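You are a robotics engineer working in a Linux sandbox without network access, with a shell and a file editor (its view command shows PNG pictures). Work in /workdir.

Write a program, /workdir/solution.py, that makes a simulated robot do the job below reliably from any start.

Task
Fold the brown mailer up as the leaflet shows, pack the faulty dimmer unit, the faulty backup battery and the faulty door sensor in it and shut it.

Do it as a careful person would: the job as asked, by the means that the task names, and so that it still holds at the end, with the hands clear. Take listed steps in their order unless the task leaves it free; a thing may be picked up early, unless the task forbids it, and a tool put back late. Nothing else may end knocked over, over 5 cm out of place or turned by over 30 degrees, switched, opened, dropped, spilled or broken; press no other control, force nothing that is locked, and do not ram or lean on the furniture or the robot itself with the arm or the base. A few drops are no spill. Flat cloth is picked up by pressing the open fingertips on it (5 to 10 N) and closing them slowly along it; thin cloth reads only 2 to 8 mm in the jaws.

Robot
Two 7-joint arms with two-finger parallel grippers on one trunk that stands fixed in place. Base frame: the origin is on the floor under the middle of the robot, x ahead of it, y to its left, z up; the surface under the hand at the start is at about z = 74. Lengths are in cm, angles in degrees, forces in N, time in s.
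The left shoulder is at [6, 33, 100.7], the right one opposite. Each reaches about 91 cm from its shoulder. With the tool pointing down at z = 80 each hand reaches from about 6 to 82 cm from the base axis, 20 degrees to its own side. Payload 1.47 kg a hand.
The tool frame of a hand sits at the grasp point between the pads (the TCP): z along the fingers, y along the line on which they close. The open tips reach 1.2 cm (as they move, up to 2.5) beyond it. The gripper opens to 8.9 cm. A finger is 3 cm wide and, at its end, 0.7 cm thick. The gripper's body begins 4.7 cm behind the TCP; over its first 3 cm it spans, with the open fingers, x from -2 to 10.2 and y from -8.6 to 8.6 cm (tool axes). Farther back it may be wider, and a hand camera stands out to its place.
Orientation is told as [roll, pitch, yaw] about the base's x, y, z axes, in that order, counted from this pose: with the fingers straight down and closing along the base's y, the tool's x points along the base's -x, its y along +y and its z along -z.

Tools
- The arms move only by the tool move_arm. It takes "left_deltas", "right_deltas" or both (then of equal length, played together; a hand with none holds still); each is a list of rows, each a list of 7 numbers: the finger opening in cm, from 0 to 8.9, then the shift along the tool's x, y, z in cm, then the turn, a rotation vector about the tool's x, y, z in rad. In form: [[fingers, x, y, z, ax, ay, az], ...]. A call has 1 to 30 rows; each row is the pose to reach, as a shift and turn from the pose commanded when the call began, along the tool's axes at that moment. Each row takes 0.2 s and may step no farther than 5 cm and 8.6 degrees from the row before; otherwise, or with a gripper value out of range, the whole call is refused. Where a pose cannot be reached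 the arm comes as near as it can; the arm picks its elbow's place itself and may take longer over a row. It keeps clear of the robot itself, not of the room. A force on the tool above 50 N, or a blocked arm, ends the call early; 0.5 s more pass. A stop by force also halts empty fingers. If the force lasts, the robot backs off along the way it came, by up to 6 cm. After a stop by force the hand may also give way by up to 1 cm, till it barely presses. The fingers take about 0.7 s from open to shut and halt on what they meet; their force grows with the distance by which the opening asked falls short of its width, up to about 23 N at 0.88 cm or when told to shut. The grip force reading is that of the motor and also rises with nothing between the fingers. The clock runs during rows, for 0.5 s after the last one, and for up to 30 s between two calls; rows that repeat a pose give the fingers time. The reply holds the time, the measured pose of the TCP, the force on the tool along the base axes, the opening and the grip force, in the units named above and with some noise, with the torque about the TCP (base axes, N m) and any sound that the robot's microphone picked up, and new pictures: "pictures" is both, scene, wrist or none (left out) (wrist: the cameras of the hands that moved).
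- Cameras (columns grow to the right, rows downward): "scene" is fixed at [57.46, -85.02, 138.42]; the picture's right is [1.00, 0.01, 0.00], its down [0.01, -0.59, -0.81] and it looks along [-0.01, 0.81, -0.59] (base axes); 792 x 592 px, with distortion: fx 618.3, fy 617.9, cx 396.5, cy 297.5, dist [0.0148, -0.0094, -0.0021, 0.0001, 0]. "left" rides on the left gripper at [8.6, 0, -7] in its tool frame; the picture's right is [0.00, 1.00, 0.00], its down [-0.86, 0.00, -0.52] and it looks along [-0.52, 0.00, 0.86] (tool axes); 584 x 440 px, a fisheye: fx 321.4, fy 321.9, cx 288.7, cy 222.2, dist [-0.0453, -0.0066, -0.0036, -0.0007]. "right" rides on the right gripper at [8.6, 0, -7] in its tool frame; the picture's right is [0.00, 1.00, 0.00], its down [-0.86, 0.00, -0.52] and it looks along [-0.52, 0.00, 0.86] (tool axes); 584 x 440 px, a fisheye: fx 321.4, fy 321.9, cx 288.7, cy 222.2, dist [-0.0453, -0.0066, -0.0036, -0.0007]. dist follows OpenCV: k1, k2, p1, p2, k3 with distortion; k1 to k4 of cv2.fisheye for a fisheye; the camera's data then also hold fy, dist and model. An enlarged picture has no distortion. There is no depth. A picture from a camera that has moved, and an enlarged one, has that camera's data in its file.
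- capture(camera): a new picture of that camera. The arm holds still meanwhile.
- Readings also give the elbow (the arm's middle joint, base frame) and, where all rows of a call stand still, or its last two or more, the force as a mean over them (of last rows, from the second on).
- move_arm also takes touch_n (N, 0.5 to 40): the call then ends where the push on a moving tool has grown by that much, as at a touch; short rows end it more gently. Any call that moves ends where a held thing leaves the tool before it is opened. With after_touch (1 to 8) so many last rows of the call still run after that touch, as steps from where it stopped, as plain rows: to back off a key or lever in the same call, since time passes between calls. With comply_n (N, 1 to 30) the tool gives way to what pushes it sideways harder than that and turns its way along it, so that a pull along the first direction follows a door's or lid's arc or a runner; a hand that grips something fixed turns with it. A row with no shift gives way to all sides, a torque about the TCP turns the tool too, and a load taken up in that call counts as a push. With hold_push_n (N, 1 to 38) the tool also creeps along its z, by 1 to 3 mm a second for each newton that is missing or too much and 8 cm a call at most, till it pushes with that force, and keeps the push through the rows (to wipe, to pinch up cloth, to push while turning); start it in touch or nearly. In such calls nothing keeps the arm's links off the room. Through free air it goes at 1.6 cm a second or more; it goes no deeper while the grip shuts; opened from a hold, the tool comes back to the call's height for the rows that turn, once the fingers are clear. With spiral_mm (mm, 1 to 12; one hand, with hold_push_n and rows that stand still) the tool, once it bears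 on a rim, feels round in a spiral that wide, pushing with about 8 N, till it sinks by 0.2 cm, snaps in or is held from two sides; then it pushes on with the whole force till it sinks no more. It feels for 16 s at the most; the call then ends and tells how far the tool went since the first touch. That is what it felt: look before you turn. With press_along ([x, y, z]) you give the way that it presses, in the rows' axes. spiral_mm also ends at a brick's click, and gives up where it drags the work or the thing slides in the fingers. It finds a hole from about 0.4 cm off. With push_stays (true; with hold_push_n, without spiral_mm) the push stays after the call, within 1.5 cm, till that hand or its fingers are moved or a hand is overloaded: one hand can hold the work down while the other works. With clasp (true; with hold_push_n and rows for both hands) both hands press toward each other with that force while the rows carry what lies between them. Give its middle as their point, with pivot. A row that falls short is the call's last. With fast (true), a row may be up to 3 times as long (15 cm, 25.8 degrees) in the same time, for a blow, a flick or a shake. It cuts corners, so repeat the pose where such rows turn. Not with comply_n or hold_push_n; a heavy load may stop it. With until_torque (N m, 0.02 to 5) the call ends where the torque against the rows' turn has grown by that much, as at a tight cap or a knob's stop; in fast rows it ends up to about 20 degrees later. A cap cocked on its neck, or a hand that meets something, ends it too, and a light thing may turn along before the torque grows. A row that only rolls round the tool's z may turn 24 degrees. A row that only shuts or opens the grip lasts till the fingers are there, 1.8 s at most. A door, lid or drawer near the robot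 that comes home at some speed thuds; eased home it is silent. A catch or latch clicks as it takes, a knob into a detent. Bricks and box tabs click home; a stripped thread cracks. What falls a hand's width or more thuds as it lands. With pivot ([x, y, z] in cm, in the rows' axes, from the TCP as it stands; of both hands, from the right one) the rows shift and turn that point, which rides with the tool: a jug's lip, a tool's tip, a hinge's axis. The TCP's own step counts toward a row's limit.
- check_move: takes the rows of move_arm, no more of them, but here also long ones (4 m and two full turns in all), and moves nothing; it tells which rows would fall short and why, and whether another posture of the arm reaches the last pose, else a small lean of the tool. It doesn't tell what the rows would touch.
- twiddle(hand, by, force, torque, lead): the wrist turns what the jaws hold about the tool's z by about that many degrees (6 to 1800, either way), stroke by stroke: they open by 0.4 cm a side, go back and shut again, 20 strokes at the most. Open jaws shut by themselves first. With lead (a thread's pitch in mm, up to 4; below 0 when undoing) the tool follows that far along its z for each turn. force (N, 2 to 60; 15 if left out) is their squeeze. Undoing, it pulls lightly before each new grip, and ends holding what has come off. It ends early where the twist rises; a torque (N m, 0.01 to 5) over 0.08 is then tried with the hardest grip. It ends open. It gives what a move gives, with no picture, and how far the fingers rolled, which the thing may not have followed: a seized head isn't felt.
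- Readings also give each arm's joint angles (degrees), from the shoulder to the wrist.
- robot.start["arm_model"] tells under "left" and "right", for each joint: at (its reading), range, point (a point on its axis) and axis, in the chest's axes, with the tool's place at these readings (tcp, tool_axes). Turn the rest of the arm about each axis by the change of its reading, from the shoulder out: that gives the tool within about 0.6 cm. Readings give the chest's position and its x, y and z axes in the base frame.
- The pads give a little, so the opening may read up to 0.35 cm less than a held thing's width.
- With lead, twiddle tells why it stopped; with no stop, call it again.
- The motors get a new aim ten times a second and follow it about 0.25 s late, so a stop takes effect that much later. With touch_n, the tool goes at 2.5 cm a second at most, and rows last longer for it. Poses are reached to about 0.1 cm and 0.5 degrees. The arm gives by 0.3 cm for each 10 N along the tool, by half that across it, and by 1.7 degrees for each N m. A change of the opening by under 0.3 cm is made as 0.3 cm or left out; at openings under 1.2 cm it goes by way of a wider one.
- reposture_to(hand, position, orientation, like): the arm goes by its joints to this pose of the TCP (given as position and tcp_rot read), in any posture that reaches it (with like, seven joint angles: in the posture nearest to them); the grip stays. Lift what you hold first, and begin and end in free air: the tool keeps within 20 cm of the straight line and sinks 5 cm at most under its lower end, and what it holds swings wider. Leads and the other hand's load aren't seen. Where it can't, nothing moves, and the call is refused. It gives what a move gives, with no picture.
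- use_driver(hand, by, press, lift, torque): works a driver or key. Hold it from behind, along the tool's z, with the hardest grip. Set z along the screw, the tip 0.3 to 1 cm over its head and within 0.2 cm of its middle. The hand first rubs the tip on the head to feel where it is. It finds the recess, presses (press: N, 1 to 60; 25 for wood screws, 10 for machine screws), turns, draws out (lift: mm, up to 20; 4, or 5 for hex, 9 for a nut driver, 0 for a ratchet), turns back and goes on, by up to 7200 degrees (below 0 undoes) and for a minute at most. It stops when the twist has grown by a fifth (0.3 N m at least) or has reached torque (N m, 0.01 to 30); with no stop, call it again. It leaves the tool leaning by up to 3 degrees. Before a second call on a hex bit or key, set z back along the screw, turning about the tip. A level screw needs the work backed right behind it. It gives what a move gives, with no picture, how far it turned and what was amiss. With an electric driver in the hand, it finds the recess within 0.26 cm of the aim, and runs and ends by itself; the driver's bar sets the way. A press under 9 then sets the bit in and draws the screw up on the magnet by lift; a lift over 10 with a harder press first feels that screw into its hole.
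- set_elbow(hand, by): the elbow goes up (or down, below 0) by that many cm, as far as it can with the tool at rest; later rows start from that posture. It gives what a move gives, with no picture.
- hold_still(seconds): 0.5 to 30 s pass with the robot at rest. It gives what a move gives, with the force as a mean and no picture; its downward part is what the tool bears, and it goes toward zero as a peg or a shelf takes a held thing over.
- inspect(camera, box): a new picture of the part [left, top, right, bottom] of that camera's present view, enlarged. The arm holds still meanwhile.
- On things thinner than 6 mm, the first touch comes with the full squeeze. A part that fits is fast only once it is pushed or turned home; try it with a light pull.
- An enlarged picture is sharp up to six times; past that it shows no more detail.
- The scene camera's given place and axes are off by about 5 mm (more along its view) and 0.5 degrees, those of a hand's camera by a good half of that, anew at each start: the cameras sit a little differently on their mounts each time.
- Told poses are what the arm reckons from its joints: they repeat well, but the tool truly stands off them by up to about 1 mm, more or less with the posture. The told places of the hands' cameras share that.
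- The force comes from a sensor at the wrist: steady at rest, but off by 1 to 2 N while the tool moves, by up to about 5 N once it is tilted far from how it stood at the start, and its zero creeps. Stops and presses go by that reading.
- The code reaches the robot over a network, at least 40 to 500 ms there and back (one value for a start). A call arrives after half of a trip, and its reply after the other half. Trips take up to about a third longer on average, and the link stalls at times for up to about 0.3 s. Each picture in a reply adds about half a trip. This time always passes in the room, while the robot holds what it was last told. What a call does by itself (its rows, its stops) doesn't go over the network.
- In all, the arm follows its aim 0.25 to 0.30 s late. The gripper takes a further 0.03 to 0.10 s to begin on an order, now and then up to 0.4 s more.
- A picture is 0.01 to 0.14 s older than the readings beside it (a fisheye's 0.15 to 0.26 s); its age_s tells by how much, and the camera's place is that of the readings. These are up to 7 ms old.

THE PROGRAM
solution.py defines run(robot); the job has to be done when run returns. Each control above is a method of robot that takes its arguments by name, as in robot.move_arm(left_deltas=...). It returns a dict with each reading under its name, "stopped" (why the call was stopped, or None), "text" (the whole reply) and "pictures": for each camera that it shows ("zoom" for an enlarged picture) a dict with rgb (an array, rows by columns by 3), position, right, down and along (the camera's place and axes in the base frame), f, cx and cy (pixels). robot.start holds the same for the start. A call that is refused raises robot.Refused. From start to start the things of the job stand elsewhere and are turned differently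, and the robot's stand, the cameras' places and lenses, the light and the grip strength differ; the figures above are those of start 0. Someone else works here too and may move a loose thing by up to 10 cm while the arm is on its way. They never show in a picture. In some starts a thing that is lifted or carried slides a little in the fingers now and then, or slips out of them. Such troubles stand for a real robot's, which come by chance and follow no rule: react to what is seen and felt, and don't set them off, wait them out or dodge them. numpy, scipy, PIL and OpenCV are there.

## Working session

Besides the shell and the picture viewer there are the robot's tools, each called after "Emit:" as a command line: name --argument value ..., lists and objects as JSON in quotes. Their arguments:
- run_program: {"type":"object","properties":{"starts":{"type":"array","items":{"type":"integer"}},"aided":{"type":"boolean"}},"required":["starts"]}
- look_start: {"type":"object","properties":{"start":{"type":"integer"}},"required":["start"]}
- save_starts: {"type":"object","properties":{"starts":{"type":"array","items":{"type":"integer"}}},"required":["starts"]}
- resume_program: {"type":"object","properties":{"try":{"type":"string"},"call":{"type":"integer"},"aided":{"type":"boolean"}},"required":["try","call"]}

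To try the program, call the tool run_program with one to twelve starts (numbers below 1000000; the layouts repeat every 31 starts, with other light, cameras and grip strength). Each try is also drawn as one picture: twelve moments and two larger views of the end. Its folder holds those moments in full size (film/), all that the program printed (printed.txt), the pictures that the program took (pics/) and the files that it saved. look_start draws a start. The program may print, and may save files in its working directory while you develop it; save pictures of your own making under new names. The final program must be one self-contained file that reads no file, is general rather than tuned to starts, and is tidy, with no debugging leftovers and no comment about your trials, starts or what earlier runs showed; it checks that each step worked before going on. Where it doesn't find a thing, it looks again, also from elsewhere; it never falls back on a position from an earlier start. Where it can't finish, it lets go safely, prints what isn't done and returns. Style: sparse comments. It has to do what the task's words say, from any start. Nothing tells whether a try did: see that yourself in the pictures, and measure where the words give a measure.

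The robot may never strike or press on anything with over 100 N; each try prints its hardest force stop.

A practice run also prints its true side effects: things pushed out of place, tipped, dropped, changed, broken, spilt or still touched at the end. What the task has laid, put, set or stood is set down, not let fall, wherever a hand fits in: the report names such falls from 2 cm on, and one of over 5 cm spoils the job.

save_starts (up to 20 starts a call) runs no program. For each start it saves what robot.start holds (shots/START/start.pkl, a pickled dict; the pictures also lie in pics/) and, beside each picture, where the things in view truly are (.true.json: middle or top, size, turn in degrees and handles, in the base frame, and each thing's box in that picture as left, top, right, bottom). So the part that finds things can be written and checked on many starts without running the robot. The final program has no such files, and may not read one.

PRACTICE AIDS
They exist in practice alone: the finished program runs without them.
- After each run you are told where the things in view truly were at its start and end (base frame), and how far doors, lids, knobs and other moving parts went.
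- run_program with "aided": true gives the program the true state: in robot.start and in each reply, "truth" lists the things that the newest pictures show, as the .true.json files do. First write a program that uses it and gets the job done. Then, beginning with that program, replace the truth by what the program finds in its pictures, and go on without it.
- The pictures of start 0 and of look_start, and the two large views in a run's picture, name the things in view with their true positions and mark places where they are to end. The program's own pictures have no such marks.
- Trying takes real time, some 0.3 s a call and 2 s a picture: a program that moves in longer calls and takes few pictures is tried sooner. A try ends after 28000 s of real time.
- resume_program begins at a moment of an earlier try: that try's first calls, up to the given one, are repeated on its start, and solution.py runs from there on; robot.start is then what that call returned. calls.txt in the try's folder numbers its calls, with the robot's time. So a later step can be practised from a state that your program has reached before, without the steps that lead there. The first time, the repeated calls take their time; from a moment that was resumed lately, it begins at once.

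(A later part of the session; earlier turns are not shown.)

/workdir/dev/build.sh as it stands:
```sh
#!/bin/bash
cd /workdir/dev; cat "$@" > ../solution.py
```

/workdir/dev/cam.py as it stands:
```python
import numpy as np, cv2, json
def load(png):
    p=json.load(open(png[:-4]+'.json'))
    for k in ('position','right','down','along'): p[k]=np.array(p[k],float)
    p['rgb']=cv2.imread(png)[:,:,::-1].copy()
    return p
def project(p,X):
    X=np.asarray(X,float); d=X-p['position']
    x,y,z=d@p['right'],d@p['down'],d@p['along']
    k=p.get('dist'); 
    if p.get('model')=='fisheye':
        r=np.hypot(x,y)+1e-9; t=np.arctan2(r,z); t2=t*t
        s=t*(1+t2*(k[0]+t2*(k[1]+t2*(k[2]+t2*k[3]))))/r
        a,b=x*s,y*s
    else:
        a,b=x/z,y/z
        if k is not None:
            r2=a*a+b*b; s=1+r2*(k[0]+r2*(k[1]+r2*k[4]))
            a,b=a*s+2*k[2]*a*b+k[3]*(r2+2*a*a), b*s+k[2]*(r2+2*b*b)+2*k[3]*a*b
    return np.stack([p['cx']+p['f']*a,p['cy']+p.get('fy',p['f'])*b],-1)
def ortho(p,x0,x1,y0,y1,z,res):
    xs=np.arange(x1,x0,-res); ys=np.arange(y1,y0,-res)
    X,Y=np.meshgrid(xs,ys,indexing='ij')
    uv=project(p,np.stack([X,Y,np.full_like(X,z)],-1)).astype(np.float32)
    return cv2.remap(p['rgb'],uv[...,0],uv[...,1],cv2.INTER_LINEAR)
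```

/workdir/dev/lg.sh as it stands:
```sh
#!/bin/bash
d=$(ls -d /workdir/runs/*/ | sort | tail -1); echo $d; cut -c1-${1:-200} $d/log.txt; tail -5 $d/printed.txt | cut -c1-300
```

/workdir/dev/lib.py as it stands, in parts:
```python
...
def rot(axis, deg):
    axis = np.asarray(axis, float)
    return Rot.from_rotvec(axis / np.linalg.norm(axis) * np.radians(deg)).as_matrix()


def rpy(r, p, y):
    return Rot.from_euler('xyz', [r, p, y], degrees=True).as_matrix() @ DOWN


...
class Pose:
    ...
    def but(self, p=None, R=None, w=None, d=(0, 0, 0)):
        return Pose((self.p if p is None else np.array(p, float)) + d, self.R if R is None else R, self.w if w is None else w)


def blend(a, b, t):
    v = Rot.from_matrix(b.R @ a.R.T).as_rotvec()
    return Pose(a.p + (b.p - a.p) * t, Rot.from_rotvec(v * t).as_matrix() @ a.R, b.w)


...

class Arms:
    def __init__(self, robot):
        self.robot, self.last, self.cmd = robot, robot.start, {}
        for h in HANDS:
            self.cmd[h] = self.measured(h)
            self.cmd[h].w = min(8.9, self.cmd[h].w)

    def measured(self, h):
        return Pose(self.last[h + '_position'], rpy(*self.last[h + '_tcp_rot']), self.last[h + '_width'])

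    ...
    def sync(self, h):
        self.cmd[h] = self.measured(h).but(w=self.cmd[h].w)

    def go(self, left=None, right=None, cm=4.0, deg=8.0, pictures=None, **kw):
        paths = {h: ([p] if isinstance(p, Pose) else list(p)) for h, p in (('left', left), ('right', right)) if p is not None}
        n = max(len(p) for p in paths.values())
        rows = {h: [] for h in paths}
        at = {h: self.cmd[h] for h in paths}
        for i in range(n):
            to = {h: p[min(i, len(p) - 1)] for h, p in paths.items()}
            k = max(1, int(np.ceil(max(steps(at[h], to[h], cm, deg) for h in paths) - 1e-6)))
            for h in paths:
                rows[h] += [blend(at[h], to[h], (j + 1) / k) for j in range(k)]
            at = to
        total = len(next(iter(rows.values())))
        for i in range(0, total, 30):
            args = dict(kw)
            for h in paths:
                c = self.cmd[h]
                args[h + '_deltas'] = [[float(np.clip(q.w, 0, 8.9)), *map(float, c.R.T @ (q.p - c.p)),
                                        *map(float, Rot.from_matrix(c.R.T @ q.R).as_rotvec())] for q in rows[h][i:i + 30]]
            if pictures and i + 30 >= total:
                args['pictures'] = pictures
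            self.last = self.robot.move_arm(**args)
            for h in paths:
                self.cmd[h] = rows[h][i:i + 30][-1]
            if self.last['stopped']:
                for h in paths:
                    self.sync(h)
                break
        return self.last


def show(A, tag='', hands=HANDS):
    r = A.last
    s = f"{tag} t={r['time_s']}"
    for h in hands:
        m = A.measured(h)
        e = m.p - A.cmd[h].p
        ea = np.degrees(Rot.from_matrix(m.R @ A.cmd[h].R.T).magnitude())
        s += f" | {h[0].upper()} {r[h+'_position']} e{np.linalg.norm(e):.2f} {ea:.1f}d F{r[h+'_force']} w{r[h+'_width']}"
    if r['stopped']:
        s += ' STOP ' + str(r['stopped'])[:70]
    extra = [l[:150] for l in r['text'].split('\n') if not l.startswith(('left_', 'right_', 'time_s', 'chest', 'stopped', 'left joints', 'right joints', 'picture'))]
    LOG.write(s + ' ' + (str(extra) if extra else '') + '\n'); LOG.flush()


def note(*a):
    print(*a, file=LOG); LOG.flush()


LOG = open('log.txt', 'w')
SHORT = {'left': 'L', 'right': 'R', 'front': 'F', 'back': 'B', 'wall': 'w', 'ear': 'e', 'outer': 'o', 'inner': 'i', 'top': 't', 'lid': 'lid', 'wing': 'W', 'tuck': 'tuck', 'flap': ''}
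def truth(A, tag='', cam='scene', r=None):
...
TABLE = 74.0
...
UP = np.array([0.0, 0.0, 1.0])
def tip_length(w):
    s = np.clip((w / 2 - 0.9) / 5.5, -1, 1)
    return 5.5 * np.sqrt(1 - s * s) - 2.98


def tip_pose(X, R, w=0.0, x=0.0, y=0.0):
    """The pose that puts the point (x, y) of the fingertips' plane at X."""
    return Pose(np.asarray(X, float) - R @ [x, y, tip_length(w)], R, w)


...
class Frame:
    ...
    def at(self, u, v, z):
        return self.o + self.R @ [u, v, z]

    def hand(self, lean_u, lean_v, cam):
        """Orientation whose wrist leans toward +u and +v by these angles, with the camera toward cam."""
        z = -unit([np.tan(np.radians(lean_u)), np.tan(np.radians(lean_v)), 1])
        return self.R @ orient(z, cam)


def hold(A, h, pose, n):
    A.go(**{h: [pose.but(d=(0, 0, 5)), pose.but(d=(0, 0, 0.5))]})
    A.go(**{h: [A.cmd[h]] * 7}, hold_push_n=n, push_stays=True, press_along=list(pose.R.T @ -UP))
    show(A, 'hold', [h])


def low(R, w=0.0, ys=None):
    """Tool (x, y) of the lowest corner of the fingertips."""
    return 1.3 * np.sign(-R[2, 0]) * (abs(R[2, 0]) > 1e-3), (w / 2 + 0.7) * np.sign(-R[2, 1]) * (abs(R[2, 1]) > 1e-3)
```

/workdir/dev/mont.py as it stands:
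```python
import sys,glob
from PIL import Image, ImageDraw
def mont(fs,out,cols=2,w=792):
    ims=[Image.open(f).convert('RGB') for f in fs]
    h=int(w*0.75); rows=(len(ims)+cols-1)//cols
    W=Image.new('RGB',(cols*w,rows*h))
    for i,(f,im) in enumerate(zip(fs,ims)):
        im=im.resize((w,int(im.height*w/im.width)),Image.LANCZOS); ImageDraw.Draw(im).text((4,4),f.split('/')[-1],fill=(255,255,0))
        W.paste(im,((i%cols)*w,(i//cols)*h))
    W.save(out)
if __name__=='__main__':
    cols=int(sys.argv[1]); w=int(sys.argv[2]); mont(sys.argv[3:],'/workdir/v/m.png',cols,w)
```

Emit:
run_program --starts '[13]' --aided true

```text
start 13: the program ran to its end; ended at 86 s after 51 calls; force stops 0; side effects: returns box lid is still touched; picture: runs/008_start13/film.png
truly, at the start (base frame, cm): brown mailer middle [52.3, 3.9, 74.1], turned -90.0 degrees; faulty dimmer unit middle [59.7, 32.6, 74.9], turned -98.0 degrees; brown mailer inside top [52.7, 3.9, 74.3], turned -90.0 degrees; faulty backup battery middle [68.5, 33.3, 74.8], turned 136.0 degrees; faulty door sensor middle [63.1, -23.9, 74.8], turned -87.0 degrees; brown mailer right front ear middle [43.3, -6.9, 74.1], turned to -0.0 degrees (shut 90.0, open 0.0); brown mailer right outer wall middle [52.2, -8.6, 74.1], turned to -0.0 degrees (shut 90.0, open 0.0); brown mailer right wall top middle [52.2, -12.6, 74.1], turned to 0.0 degrees (shut 90.0, open 0.0); brown mailer right inner wall middle [52.2, -16.5, 74.1], turned to 0.0 degrees (shut 90.0, open 0.0); brown mailer front wall middle [43.3, 4.0, 74.1], turned to -0.0 degrees (shut 90.0, open 0.0); brown mailer right back ear middle [61.2, -7.1, 74.1], turned to 0.0 degrees (shut 90.0, open 0.0); brown mailer left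 front ear middle [43.5, 14.9, 74.1], turned to -0.0 degrees (shut 90.0, open 0.0); brown mailer left wall top middle [52.4, 20.4, 74.1], turned to 0.0 degrees (shut 90.0, open 0.0); brown mailer left inner wall middle [52.4, 24.3, 74.1], turned to 0.0 degrees (shut 90.0, open 0.0); brown mailer left outer wall middle [52.4, 16.4, 74.1], turned to -0.0 degrees (shut 90.0, open 0.0); brown mailer back wall middle [61.4, 3.8, 74.1], turned to -0.0 degrees (shut 90.0, open 0.0)
truly, at the end (base frame, cm): brown mailer middle [52.7, 3.7, 74.2], turned -91.0 degrees; faulty dimmer unit middle [59.7, 32.6, 74.9], turned -98.0 degrees; brown mailer inside top [53.1, 3.7, 74.3], turned -91.0 degrees; faulty backup battery middle [68.5, 33.3, 74.8], turned 136.0 degrees; faulty door sensor middle [63.1, -23.9, 74.8], turned -87.0 degrees; brown mailer lid middle [70.7, 3.6, 74.1], turned to 0.0 degrees (shut 90.0, open 0.0); brown mailer right lid wing middle [70.5, -6.8, 74.1], turned to 0.1 degrees (shut 90.0, open 0.0); brown mailer tuck flap middle [79.2, 3.5, 74.1], turned to 0.1 degrees (shut 90.0, open 0.0); brown mailer back wall middle [61.8, 3.7, 74.1], turned to -0.0 degrees (shut 90.0, open 0.0); brown mailer left lid wing middle [70.7, 14.0, 74.2], turned to 0.1 degrees (shut 90.0, open 0.0); brown mailer right back ear middle [61.6, -7.2, 74.2], turned to 0.1 degrees (shut 90.0, open 0.0); brown mailer left back ear middle [61.8, 14.6, 74.2], turned to 0.1 degrees (shut 90.0, open 0.0); brown mailer right outer wall middle [52.6, -8.8, 74.2], turned to 0.0 degrees (shut 90.0, open 0.0); brown mailer right wall top middle [52.6, -12.7, 74.2], turned to -0.0 degrees (shut 90.0, open 0.0); brown mailer right inner wall middle [52.6, -16.7, 74.2], turned to 0.0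 degrees (shut 90.0, open 0.0); brown mailer left outer wall middle [52.9, 16.2, 74.2], turned to -0.0 degrees (shut 90.0, open 0.0)
truly, parts that move: brown mailer right front ear turns from 90 (shut) to 0 (open) degrees: -0 at the start, -0 to -0 on the way, -0 at the end; brown mailer right outer wall turns from 90 (shut) to 0 (open) degrees: -0 at the start, -0 to -0 on the way, 0 at the end; brown mailer right wall top turns from 90 (shut) to 0 (open) degrees: 0 at the start, 0 to 0 on the way, -0 at the end; brown mailer right inner wall turns from 90 (shut) to 0 (open) degrees: 0 at the start, 0 to 0 on the way, 0 at the end; brown mailer front wall turns from 90 (shut) to 0 (open) degrees: -0 at the start, -0 to -0 on the way, -0 at the end; brown mailer right back ear turns from 90 (shut) to 0 (open) degrees: 0 at the start, 0 to 0.1 on the way, 0.1 at the end; brown mailer left front ear turns from 90 (shut) to 0 (open) degrees: -0 at the start, -0 to -0 on the way, -0 at the end; brown mailer left wall top turns from 90 (shut) to 0 (open) degrees: 0 at the start, 0 to 0 on the way, 0 at the end
```

```bash
cd /workdir; dev/lg.sh 130
```

```text
/workdir/runs/008_start13/
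 t=5.3 | L [49.99, 30.0, 99.95] e0.05 0.3d F[-0.5, -0.2, -0.4] w0.0 | R [54.99, -19.99, 95.02] e0.02 0.1d F[-0.4, 0.2, 0.5] w0.0 
hold t=10.6 | L [71.6, 3.47, 76.34] e0.92 0.8d F[-9.7, 4.2, 24.6] w0.0 
yface t=13.5 | R [71.1, -12.17, 77.22] e0.10 0.1d F[-0.1, 0.0, -0.4] w0.0 
table t=16.5 | R [71.13, -12.12, 76.43] e0.00 0.0d F[-0.8, -0.3, 1.5] w0.0 STOP stopped in row 11 (right hand): the force on the t
   contact z -0.01586398650020726
edge t=20.2 | R [71.17, -11.64, 76.44] e0.00 0.0d F[-0.3, 0.6, 0.9] w0.0 STOP stopped in row 7 (right hand): the force on the tool
   contact u [ 1.471e+01  1.898e+01 -1.000e-02]
preload t=21.5 | R [71.2, -11.59, 76.44] e0.04 0.1d F[0.0, -0.8, 1.5] w0.0 
ph5 t=22.8 | R [71.19, -11.61, 76.94] e0.10 0.1d F[-0.1, -0.1, 0.1] w0.0 
ph10 t=24.1 | R [71.17, -11.5, 77.51] e0.07 0.1d F[0.0, 0.2, 0.1] w0.0 
ph20 t=25.5 | R [71.22, -11.19, 78.65] e0.05 0.1d F[0.1, 0.0, 0.0] w0.0 
ph30 t=26.8 | R [71.22, -10.76, 79.67] e0.09 0.1d F[-0.1, 0.0, 0.1] w0.0 
   T yface box [52.7, 3.8, 74.2] -90.0 tilt 0 Bw=-0 LBe=0 LlidW=0 Low=-0 RBe=0 Riw=0 RlidW=0 Row=0 Rwt=-0 lid=0 tuck=0
   T released box [52.7, 3.8, 74.2] -90.0 tilt 0 Bw=-0 LBe=0 LlidW=0 Low=-0 RBe=0 Riw=0 RlidW=0 Row=0 Rwt=-0 lid=0 tuck=0
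yface5 t=31.2 | R [71.21, -12.42, 77.22] e0.09 0.1d F[-0.2, -0.1, -0.1] w0.0 
table t=34.0 | R [71.25, -12.41, 76.45] e0.00 0.0d F[0.5, -0.1, 1.1] w0.0 STOP stopped in row 10 (right hand): the force on the to
   contact z 0.07445228431831197
edge t=38.6 | R [71.29, -11.09, 76.68] e0.00 0.0d F[0.6, 0.2, 1.3] w0.0 STOP stopped in row 15 (right hand): the force on the tool
   contact u [13.95 19.09  0.3 ]
preload t=39.9 | R [71.28, -11.09, 76.66] e0.08 0.2d F[0.9, 0.0, 2.7] w0.0 
ph5 t=41.2 | R [71.21, -11.07, 77.04] e0.24 0.0d F[0.2, -0.1, 0.0] w0.0 
ph10 t=42.6 | R [71.22, -11.01, 77.62] e0.22 0.0d F[-0.4, -0.3, 0.2] w0.0 
ph20 t=43.9 | R [71.27, -10.73, 78.73] e0.21 0.0d F[0.0, -0.3, -0.3] w0.0 
ph30 t=45.4 | R [71.24, -10.2, 79.76] e0.19 0.0d F[-0.1, 0.1, 0.0] w0.0 
   T yface5 box [52.7, 3.7, 74.2] -91.0 tilt 0 Bw=-0 LBe=0 LlidW=0 Low=-0 RBe=0 Riw=0 RlidW=0 Row=0 Rwt=-0 lid=0 tuck=0
   T released box [52.7, 3.7, 74.2] -91.0 tilt 0 Bw=-0 LBe=0 LlidW=0 Low=-0 RBe=0 Riw=0 RlidW=0 Row=0 Rwt=-0 lid=0 tuck=0
xface t=52.0 | R [71.09, -13.04, 77.07] e0.23 0.2d F[0.1, -0.1, -0.1] w0.0 
table t=54.4 | R [71.11, -12.96, 76.45] e0.00 0.0d F[-0.6, -0.1, 1.8] w0.0 STOP stopped in row 9 (right hand): the force on the to
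   contact z 0.00413601349978876
edge t=58.7 | R [71.1, -12.04, 76.5] e0.00 0.0d F[-0.8, -1.4, 0.6] w0.0 STOP stopped in row 14 (right hand): the force on the tool
   contact u [14.31 18.91  0.05]
preload t=60.0 | R [71.13, -12.04, 76.46] e0.09 0.1d F[-0.6, -1.1, 0.1] w0.0 
ph5 t=61.3 | R [71.13, -12.01, 77.04] e0.08 0.1d F[-0.7, -2.5, -0.5] w0.0 
ph10 t=62.6 | R [71.12, -11.94, 77.54] e0.12 0.1d F[-0.8, -2.6, -0.7] w0.0 
ph20 t=63.9 | R [71.13, -11.56, 78.72] e0.03 0.1d F[0.2, 0.2, 0.0] w0.0 
ph30 t=65.2 | R [71.14, -11.04, 79.69] e0.08 0.1d F[-0.1, -0.2, 0.1] w0.0 
   T xface box [52.7, 3.7, 74.2] -91.0 tilt 0 Bw=-0 LBe=0 LlidW=0 Low=-0 RBe=0 Riw=-0 RlidW=0 Row=0 Rwt=-0 lid=0 tuck=0
   T released box [52.7, 3.7, 74.2] -91.0 tilt 0 Bw=-0 LBe=0 LlidW=0 Low=-0 RBe=0 Riw=-0 RlidW=0 Row=0 Rwt=-0 lid=0 tuck=0
pad t=70.4 | R [71.29, -7.42, 77.15] e0.08 0.3d F[0.2, -0.4, 0.6] w8.88 
table t=72.8 | R [71.21, -7.39, 76.49] e0.00 0.0d F[0.7, 0.2, 1.4] w8.88 STOP stopped in row 9 (right hand): the force on the tool
   contact z 0.15896339909841117
edge t=77.2 | R [71.27, -6.21, 76.7] e0.00 0.0d F[0.9, 0.4, 1.7] w8.88 STOP stopped in row 14 (right hand): the force on the tool 
   contact u [13.96 19.04  0.37]
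preload t=78.6 | R [71.3, -6.23, 76.65] e0.12 0.3d F[-1.1, -1.1, 3.7] w8.93 
ph5 t=79.8 | R [71.21, -6.16, 77.03] e0.25 0.2d F[-0.1, 0.2, 0.0] w8.88 
ph10 t=81.2 | R [71.29, -6.11, 77.61] e0.23 0.2d F[-0.1, -0.2, 0.0] w8.88 
ph20 t=82.5 | R [71.2, -5.73, 78.71] e0.23 0.1d F[-0.1, -0.1, -0.1] w8.88 
ph30 t=83.8 | R [71.23, -5.36, 79.77] e0.21 0.2d F[0.3, 0.0, 0.0] w8.88 
   T pad box [52.7, 3.7, 74.2] -91.0 tilt 0 Bw=-0 LBe=0 LlidW=0 Low=-0 RBe=0 Riw=0 RlidW=0 Row=0 Rwt=-0 lid=0 tuck=0
   T released box [52.7, 3.7, 74.2] -91.0 tilt 0 Bw=-0 LBe=0 LlidW=0 Low=-0 RBe=0 Riw=0 RlidW=0 Row=0 Rwt=-0 lid=0 tuck=0
```

```bash
cd /workdir/dev && python3 - <<'E'
s=open('lib.py').read()
s=s.replace('''            for h in paths:
                self.cmd[h] = rows[h][i:i + 30][-1]
            if self.last['stopped']:
                for h in paths:
                    self.sync(h)
                break
''','''            for h in paths:
                line = [self.cmd[h]] + rows[h][i:i + 30]
                self.cmd[h] = line[-1]
                if self.last['stopped'] and "row's line" in self.last['stopped']:
                    self.cmd[h] = nearest(line, self.measured(h))
                elif self.last['stopped']:
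                    self.sync(h)
                elif 'hold_push_n' in kw:
                    self.cmd[h] = self.cmd[h].but(p=self.measured(h).p)
            if self.last['stopped']:
                break
''')
s=s.replace('''class Arms:''','''def nearest(line, to):
    along = [blend(a, b, t) for a, b in zip(line, line[1:]) for t in np.linspace(0, 1, 21)]
    return min(along, key=lambda q: np.linalg.norm(q.p - to.p))


class Arms:''')
s=s.replace("s += ' STOP ' + str(r['stopped'])[:70]","s += ' STOP ' + (str(r['stopped'])[10:20] if 'as much as was asked' in r['stopped'] else str(r['stopped'])[:150])")
open('lib.py','w').write(s)
E
cat > e5.py <<'E'

def run(robot):
    A = Arms(robot)
    F = Frame(52.3, 3.9, -90.4)
    A.go(left=Pose([50, 30, 100], rpy(0, 0, 180), 0), right=Pose([55, -20, 95], rpy(0, 0, -170), 0))
    Rh = F.hand(-35, 0, [0, 1, 0])
    x, y = low(Rh)
    hold(A, 'left', tip_pose(F.at(1, 19, 0.3), Rh, 0, x, y), 20)
    note(A.last['text'])
    for name, R, w, cx, cy in (('yface', F.hand(0, 0, [0, 1, 0]), 0, 0, 1), ('yface-4', F.hand(-4, 0, [0, 1, 0]), 0, 0, 1), ('xface', F.hand(0, 0, [1, 0, 0]), 0, -1.5, 0), ('xface-4', F.hand(-4, 0, [1, 0, 0]), 0, -1.5, 0), ('pad', F.hand(6, 0, [0, 1, 0]), 8.9, 0, -1)):
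        out = F.R[:, 0]
        sy = np.sign(R[:, 1] @ out)
        cy = 0 if cy == 0 else (-sy * 0.7 if w == 0 else sy * w / 2)
        P = tip_pose(F.at(15.0, 19, 0.6), R, w, cx, cy)
        A.go(right=[A.cmd['right'].but(d=(0, 0, 4)), P.but(d=(0, 0, 5)), P]); show(A, name, ['right'])
        A.go(right=P.but(d=(0, 0, -1.2)), cm=0.1, touch_n=2); show(A, 'table', ['right'])
        note('   contact z', (A.cmd['right'].p + R @ [cx, cy, tip_length(w)])[2] - TABLE)
        A.go(right=A.cmd['right'].but(d=(0, 0, 0.06)))
        A.go(right=[A.cmd['right']] * 8, hold_push_n=6, press_along=list(R.T @ -out)); show(A, 'edge', ['right'])
        note('   contact u', (F.R.T @ (A.cmd['right'].p + R @ [cx, cy, tip_length(w)] - F.o)).round(2))
        P0 = A.cmd['right']
        def arc(ph, r=6.5):
            a = np.radians(ph)
            return P0.but(d=-out * r * (1 - np.cos(a)) + UP * r * np.sin(a))
        A.go(right=[arc(p) for p in (0, 0, 0, 1, 2, 4, 6, 8, 10, 12, 14, 16, 18, 20, 22, 24, 26, 28, 30, 30)], hold_push_n=6, press_along=list(R.T @ -out)); show(A, 'lift', ['right'])
        note('   contact u', (F.R.T @ (A.cmd['right'].p + R @ [cx, cy, tip_length(w)] - F.o)).round(2))
        t = truth(A, name, 'right')
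        A.go(right=[A.cmd['right'].but(d=out * 3)])
        t = truth(A, 'released', 'right')
        if t.get('RlidW', 0) > 1:
            Q = tip_pose(F.at(12.5, 19, 0.2), R, w, 0, -0 if w == 0 else cy)
            A.go(right=[A.cmd['right'].but(d=(0, 0, 3)), Q.but(d=(0, 0, 5)), Q.but(d=(0, 0, 1))]); A.go(right=Q, cm=0.2, touch_n=5)
            A.go(right=Q.but(d=(0, 0, 5)))
            t = truth(A, 'flattened', 'right')
E
./build.sh lib.py e5.py
```

```text
(no output)
```

Emit:
run_program --starts '[13]' --aided true

```text
start 13: the program ran to its end; ended at 101 s after 55 calls; force stops 0; side effects: returns box lid is still touched; picture: runs/009_start13/film.png
truly, at the start (base frame, cm): brown mailer middle [52.3, 3.9, 74.1], turned -90.0 degrees; faulty dimmer unit middle [59.7, 32.6, 74.9], turned -98.0 degrees; brown mailer inside top [52.7, 3.9, 74.3], turned -90.0 degrees; faulty backup battery middle [68.5, 33.3, 74.8], turned 136.0 degrees; faulty door sensor middle [63.1, -23.9, 74.8], turned -87.0 degrees; brown mailer right front ear middle [43.3, -6.9, 74.1], turned to -0.0 degrees (shut 90.0, open 0.0); brown mailer right outer wall middle [52.2, -8.6, 74.1], turned to -0.0 degrees (shut 90.0, open 0.0); brown mailer right wall top middle [52.2, -12.6, 74.1], turned to 0.0 degrees (shut 90.0, open 0.0); brown mailer right inner wall middle [52.2, -16.5, 74.1], turned to 0.0 degrees (shut 90.0, open 0.0); brown mailer front wall middle [43.3, 4.0, 74.1], turned to -0.0 degrees (shut 90.0, open 0.0); brown mailer right back ear middle [61.2, -7.1, 74.1], turned to 0.0 degrees (shut 90.0, open 0.0); brown mailer left front ear middle [43.5, 14.9, 74.1], turned to -0.0 degrees (shut 90.0, open 0.0); brown mailer left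 wall top middle [52.4, 20.4, 74.1], turned to 0.0 degrees (shut 90.0, open 0.0); brown mailer left inner wall middle [52.4, 24.3, 74.1], turned to 0.0 degrees (shut 90.0, open 0.0); brown mailer left outer wall middle [52.4, 16.4, 74.1], turned to -0.0 degrees (shut 90.0, open 0.0); brown mailer back wall middle [61.4, 3.8, 74.1], turned to -0.0 degrees (shut 90.0, open 0.0)
truly, at the end (base frame, cm): brown mailer middle [52.7, 3.8, 74.2], turned -90.0 degrees; faulty dimmer unit middle [59.7, 32.6, 74.9], turned -98.0 degrees; brown mailer inside top [53.1, 3.8, 74.3], turned -90.0 degrees; faulty backup battery middle [68.5, 33.3, 74.8], turned 136.0 degrees; faulty door sensor middle [63.1, -23.9, 74.8], turned -87.0 degrees; brown mailer lid middle [70.6, 3.7, 74.1], turned to 0.0 degrees (shut 90.0, open 0.0); brown mailer right lid wing middle [70.5, -6.6, 74.9], turned to 16.8 degrees (shut 90.0, open 0.0); brown mailer tuck flap middle [79.1, 3.6, 74.2], turned to 0.2 degrees (shut 90.0, open 0.0); brown mailer back wall middle [61.7, 3.8, 74.1], turned to -0.0 degrees (shut 90.0, open 0.0); brown mailer left lid wing middle [70.6, 14.1, 74.2], turned to 0.1 degrees (shut 90.0, open 0.0); brown mailer right back ear middle [61.5, -7.1, 74.2], turned to 0.1 degrees (shut 90.0, open 0.0); brown mailer left back ear middle [61.7, 14.7, 74.2], turned to 0.0 degrees (shut 90.0, open 0.0); brown mailer right outer wall middle [52.6, -8.7, 74.2], turned to 0.0 degrees (shut 90.0, open 0.0); brown mailer right wall top middle [52.5, -12.7, 74.2], turned to -0.0 degrees (shut 90.0, open 0.0); brown mailer left outer wall middle [52.8, 16.3, 74.2], turned to -0.0 degrees (shut 90.0, open 0.0); brown mailer right inner wall middle [52.5, -16.6, 74.2], turned to -0.0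 degrees (shut 90.0, open 0.0)
truly, parts that move: brown mailer right front ear turns from 90 (shut) to 0 (open) degrees: -0 at the start, -0 to -0 on the way, -0 at the end; brown mailer right outer wall turns from 90 (shut) to 0 (open) degrees: -0 at the start, -0 to -0 on the way, 0 at the end; brown mailer right wall top turns from 90 (shut) to 0 (open) degrees: 0 at the start, 0 to 0 on the way, -0 at the end; brown mailer right inner wall turns from 90 (shut) to 0 (open) degrees: 0 at the start, 0 to 0 on the way, -0 at the end; brown mailer front wall turns from 90 (shut) to 0 (open) degrees: -0 at the start, -0 to -0 on the way, -0 at the end; brown mailer right back ear turns from 90 (shut) to 0 (open) degrees: 0 at the start, 0 to 0.1 on the way, 0.1 at the end; brown mailer left front ear turns from 90 (shut) to 0 (open) degrees: -0 at the start, -0 to -0 on the way, -0 at the end; brown mailer left wall top turns from 90 (shut) to 0 (open) degrees: 0 at the start, 0 to 0 on the way, 0 at the end
```

```bash
cd /workdir; dev/lg.sh 250 | grep -v "^left_\|^right_\|^chest" | sed 's/ Bw=.*RlidW/ RlidW/'
```

```text
/workdir/runs/009_start13/
hold t=10.6 | L [71.52, 3.48, 76.35] e0.00 0.9d F[-7.8, 2.7, 19.9] w0.0 
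time_s: 10.6
left joints allow a turn about the tool's z of: [200.0, -190.0]
yface t=13.4 | R [71.26, -11.98, 77.23] e0.20 0.3d F[0.1, -0.3, 0.5] w0.0 
table t=15.7 | R [71.12, -12.01, 76.43] e0.10 0.3d F[0.0, 0.0, 0.2] w0.0 STOP  row 8 (ri 
   contact z -0.01500000000001478
edge t=19.0 | R [71.24, -10.22, 76.76] e0.00 0.4d F[0.3, -1.6, 3.5] w0.0 
   contact u [13.29 19.04  0.31]
lift t=23.7 | R [71.19, -4.06, 79.69] e0.00 0.3d F[0.0, 0.1, -0.1] w0.0 
   contact u [ 7.13 18.95  3.24]
   T yface box [52.6, 3.8, 74.2] -90.0 tilt 0 RlidW=0 Row=0 Rwt=-0 lid=0 tuck=0
   T released box [52.6, 3.8, 74.2] -91.0 tilt 0 RlidW=0 Row=0 Rwt=-0 lid=0 tuck=0
yface-4 t=27.0 | R [71.21, -11.85, 77.15] e0.11 0.1d F[0.0, 0.0, 0.2] w0.0 
table t=29.7 | R [71.16, -11.8, 76.48] e0.05 0.0d F[-0.1, 0.1, 0.1] w0.0 STOP  row 10 (r 
   contact z -0.010000000000005116
edge t=32.9 | R [71.31, -10.11, 76.74] e0.00 0.2d F[0.0, -2.0, 3.3] w0.0 
   contact u [13.35 19.11  0.25]
lift t=37.7 | R [71.26, -4.09, 79.8] e0.00 0.1d F[0.0, 0.1, -0.2] w0.0 
   contact u [ 7.33 19.02  3.31]
   T yface-4 box [52.6, 3.8, 74.2] -91.0 tilt 0 RlidW=0 Row=0 Rwt=-0 lid=0 tuck=0
   T released box [52.6, 3.8, 74.2] -91.0 tilt 0 RlidW=0 Row=0 Rwt=-0 lid=0 tuck=0
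xface t=43.8 | R [71.22, -12.68, 77.0] e0.08 0.2d F[-0.1, -0.1, 0.0] w0.0 
table t=46.0 | R [71.16, -12.63, 76.46] e0.11 0.2d F[0.0, -0.2, -0.2] w0.0 STOP  row 8 (ri 
   contact z 0.014999999999986358
edge t=49.4 | R [71.3, -11.93, 76.47] e0.00 0.6d F[-2.3, -6.1, 1.9] w0.0 
   contact u [14.2  19.11  0.02]
lift t=54.1 | R [71.33, -11.08, 79.75] e0.00 0.5d F[-1.6, -5.0, 1.7] w0.0 
   contact u [13.35 19.13  3.3 ]
   T xface box [52.6, 3.8, 74.2] -91.0 tilt 0 RlidW=31 Row=0 Rwt=-0 lid=0 tuck=0
   T released box [52.6, 3.8, 74.2] -91.0 tilt 0 RlidW=10 Row=0 Rwt=-0 lid=0 tuck=0
   T flattened box [52.6, 3.8, 74.2] -91.0 tilt 0 RlidW=7 Row=0 Rwt=-0 lid=0 tuck=0
xface-4 t=63.7 | R [71.08, -12.13, 77.08] e0.45 0.0d F[0.0, 0.2, -0.3] w0.0 
table t=66.0 | R [71.04, -12.06, 76.55] e0.52 0.1d F[0.1, -0.1, 0.1] w0.0 STOP  row 8 (ri 
   contact z 0.004999999999981242
edge t=69.2 | R [71.09, -11.79, 76.55] e0.00 0.5d F[-2.4, -6.2, 1.7] w0.0 
   contact u [1.423e+01 1.890e+01 1.000e-02]
lift t=73.9 | R [71.11, -10.48, 79.88] e0.00 0.2d F[-1.1, -3.9, 1.1] w0.0 
   contact u [12.92 18.91  3.34]
   T xface-4 box [52.6, 3.8, 74.2] -90.0 tilt 0 RlidW=39 Row=0 Rwt=-0 lid=0 tuck=0
   T released box [52.6, 3.8, 74.2] -90.0 tilt 0 RlidW=15 Row=0 Rwt=-0 lid=0 tuck=0
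   T flattened box [52.6, 3.8, 74.2] -90.0 tilt 0 RlidW=9 Row=0 Rwt=-0 lid=0 tuck=0
pad t=84.3 | R [71.23, -6.63, 76.22] e0.31 0.2d F[-0.2, 0.0, -0.4] w8.88 
table t=86.5 | R [71.17, -6.6, 75.73] e0.34 0.2d F[0.0, -0.2, 0.3] w8.88 STOP  row 8 (ri 
   contact z 0.04999999999999716
edge t=89.8 | R [71.31, -6.0, 75.79] e0.00 0.3d F[-1.6, -4.9, 0.8] w8.88 
   contact u [14.07 19.08  0.11]
lift t=94.5 | R [71.31, -4.44, 79.03] e0.00 0.3d F[0.7, -2.7, 0.4] w8.88 
   contact u [12.51 19.07  3.35]
   T pad box [52.6, 3.8, 74.2] -90.0 tilt 0 RlidW=42 Row=0 Rwt=-0 lid=0 tuck=0
   T released box [52.6, 3.8, 74.2] -90.0 tilt 0 RlidW=18 Row=0 Rwt=-0 lid=0 tuck=0
   T flattened box [52.7, 3.8, 74.2] -90.0 tilt 0 RlidW=17 Row=0 Rwt=-0 lid=0 tuck=0
```

```bash
cd /workdir/dev
python3 - <<'E'
from cam import *
import glob
src=open('lib.py').read().replace("LOG = open('log.txt', 'w')","")
exec(src)
fs=sorted(glob.glob('../runs/006_start13/pics/*zoom.png'))
P=np.array([52.05,9.96,90.0]); R1 = rot([1, 0, 0], 35) @ rpy(0, 0, 0); R2 = rot([1, 0, 0], 35) @ rpy(0, 0, -90)
res=0.03; ims=[]
for f,R,ax in ((fs[0],R1,0),(fs[1],R2,1),(fs[3],R2,1)):
    p=load(f); a=np.arange(-9,12,res) if ax==0 else np.arange(-9.5,9.5,res); z=np.arange(-19,4,res)
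    Aa,Z=np.meshgrid(a,z); X=P+Aa[...,None]*R[:,ax]+Z[...,None]*R[:,2]
    uv=project(p,X).astype(np.float32); im=cv2.remap(p['rgb'],uv[...,0],uv[...,1],cv2.INTER_CUBIC)
    im=(255*(im/255.)**0.55).astype(np.uint8)
    for t in range(-8,12,2):
        x=int((t-a[0])/res); cv2.line(im,(x,0),(x,im.shape[0]),(90,90,255),1); cv2.putText(im,str(t),(x,12),0,0.4,(255,0,0))
    for t in range(-18,4,2):
        y=int((t+19)/res); cv2.line(im,(0,y),(im.shape[1],y),(90,90,255),1); cv2.putText(im,str(t),(0,y),0,0.4,(255,0,0))
    ims.append(im)
cv2.imwrite('../v/o.png',np.hstack(ims)[:,:,::-1])
E
```

```text
(no output)
```

View /workdir/v/o.png

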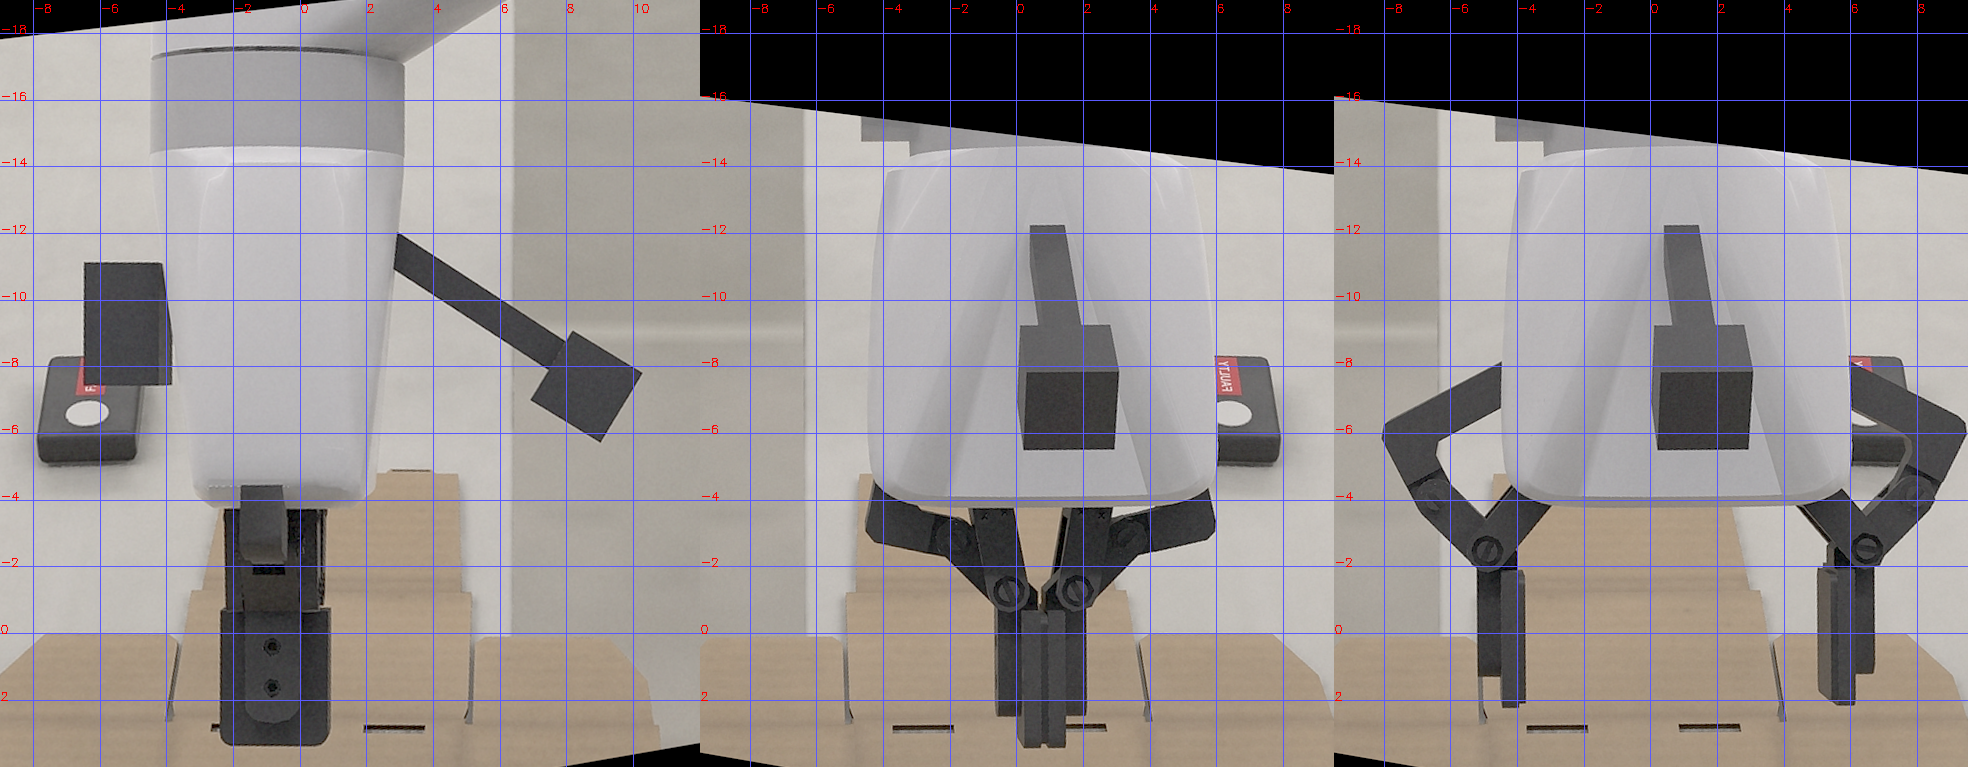

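Emit:
save_starts --starts '[44,75,106,137,168,199,230,261,292]'

```text
shots/44: start.pkl, pics/000_scene.true.json, pics/000_right.true.json, pics/000_left.true.json
shots/75: start.pkl, pics/000_scene.true.json, pics/000_right.true.json, pics/000_left.true.json
shots/106: start.pkl, pics/000_scene.true.json, pics/000_right.true.json, pics/000_left.true.json
shots/137: start.pkl, pics/000_scene.true.json, pics/000_right.true.json, pics/000_left.true.json
shots/168: start.pkl, pics/000_scene.true.json, pics/000_right.true.json, pics/000_left.true.json
shots/199: start.pkl, pics/000_scene.true.json, pics/000_right.true.json, pics/000_left.true.json
shots/230: start.pkl, pics/000_scene.true.json, pics/000_right.true.json, pics/000_left.true.json
shots/261: start.pkl, pics/000_scene.true.json, pics/000_right.true.json, pics/000_left.true.json
shots/292: start.pkl, pics/000_scene.true.json, pics/000_right.true.json, pics/000_left.true.json
```

```bash
cd /workdir
python3 dev/mont.py 3 500 shots/{44,75,106,137,168,199,230,261,292}/pics/000_scene.png; for s in 44 75 106 137 168 199 230 261 292; do cut -c1-40 shots/$s/pics/000_scene.json; echo; done
```

```text
{"position": [33.03, 105.04, 155.93], "r

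{"position": [34.12, 76.17, 133.67], "ri

{"position": [57.82, 63.66, 156.67], "ri

{"position": [33.73, 75.28, 134.86], "ri

{"position": [19.7, 88.37, 170.25], "rig

{"position": [14.86, -96.55, 208.4], "ri

{"position": [55.69, -51.2, 157.94], "ri

{"position": [55.91, -55.66, 153.91], "r

{"position": [56.68, -53.89, 155.66], "r
```

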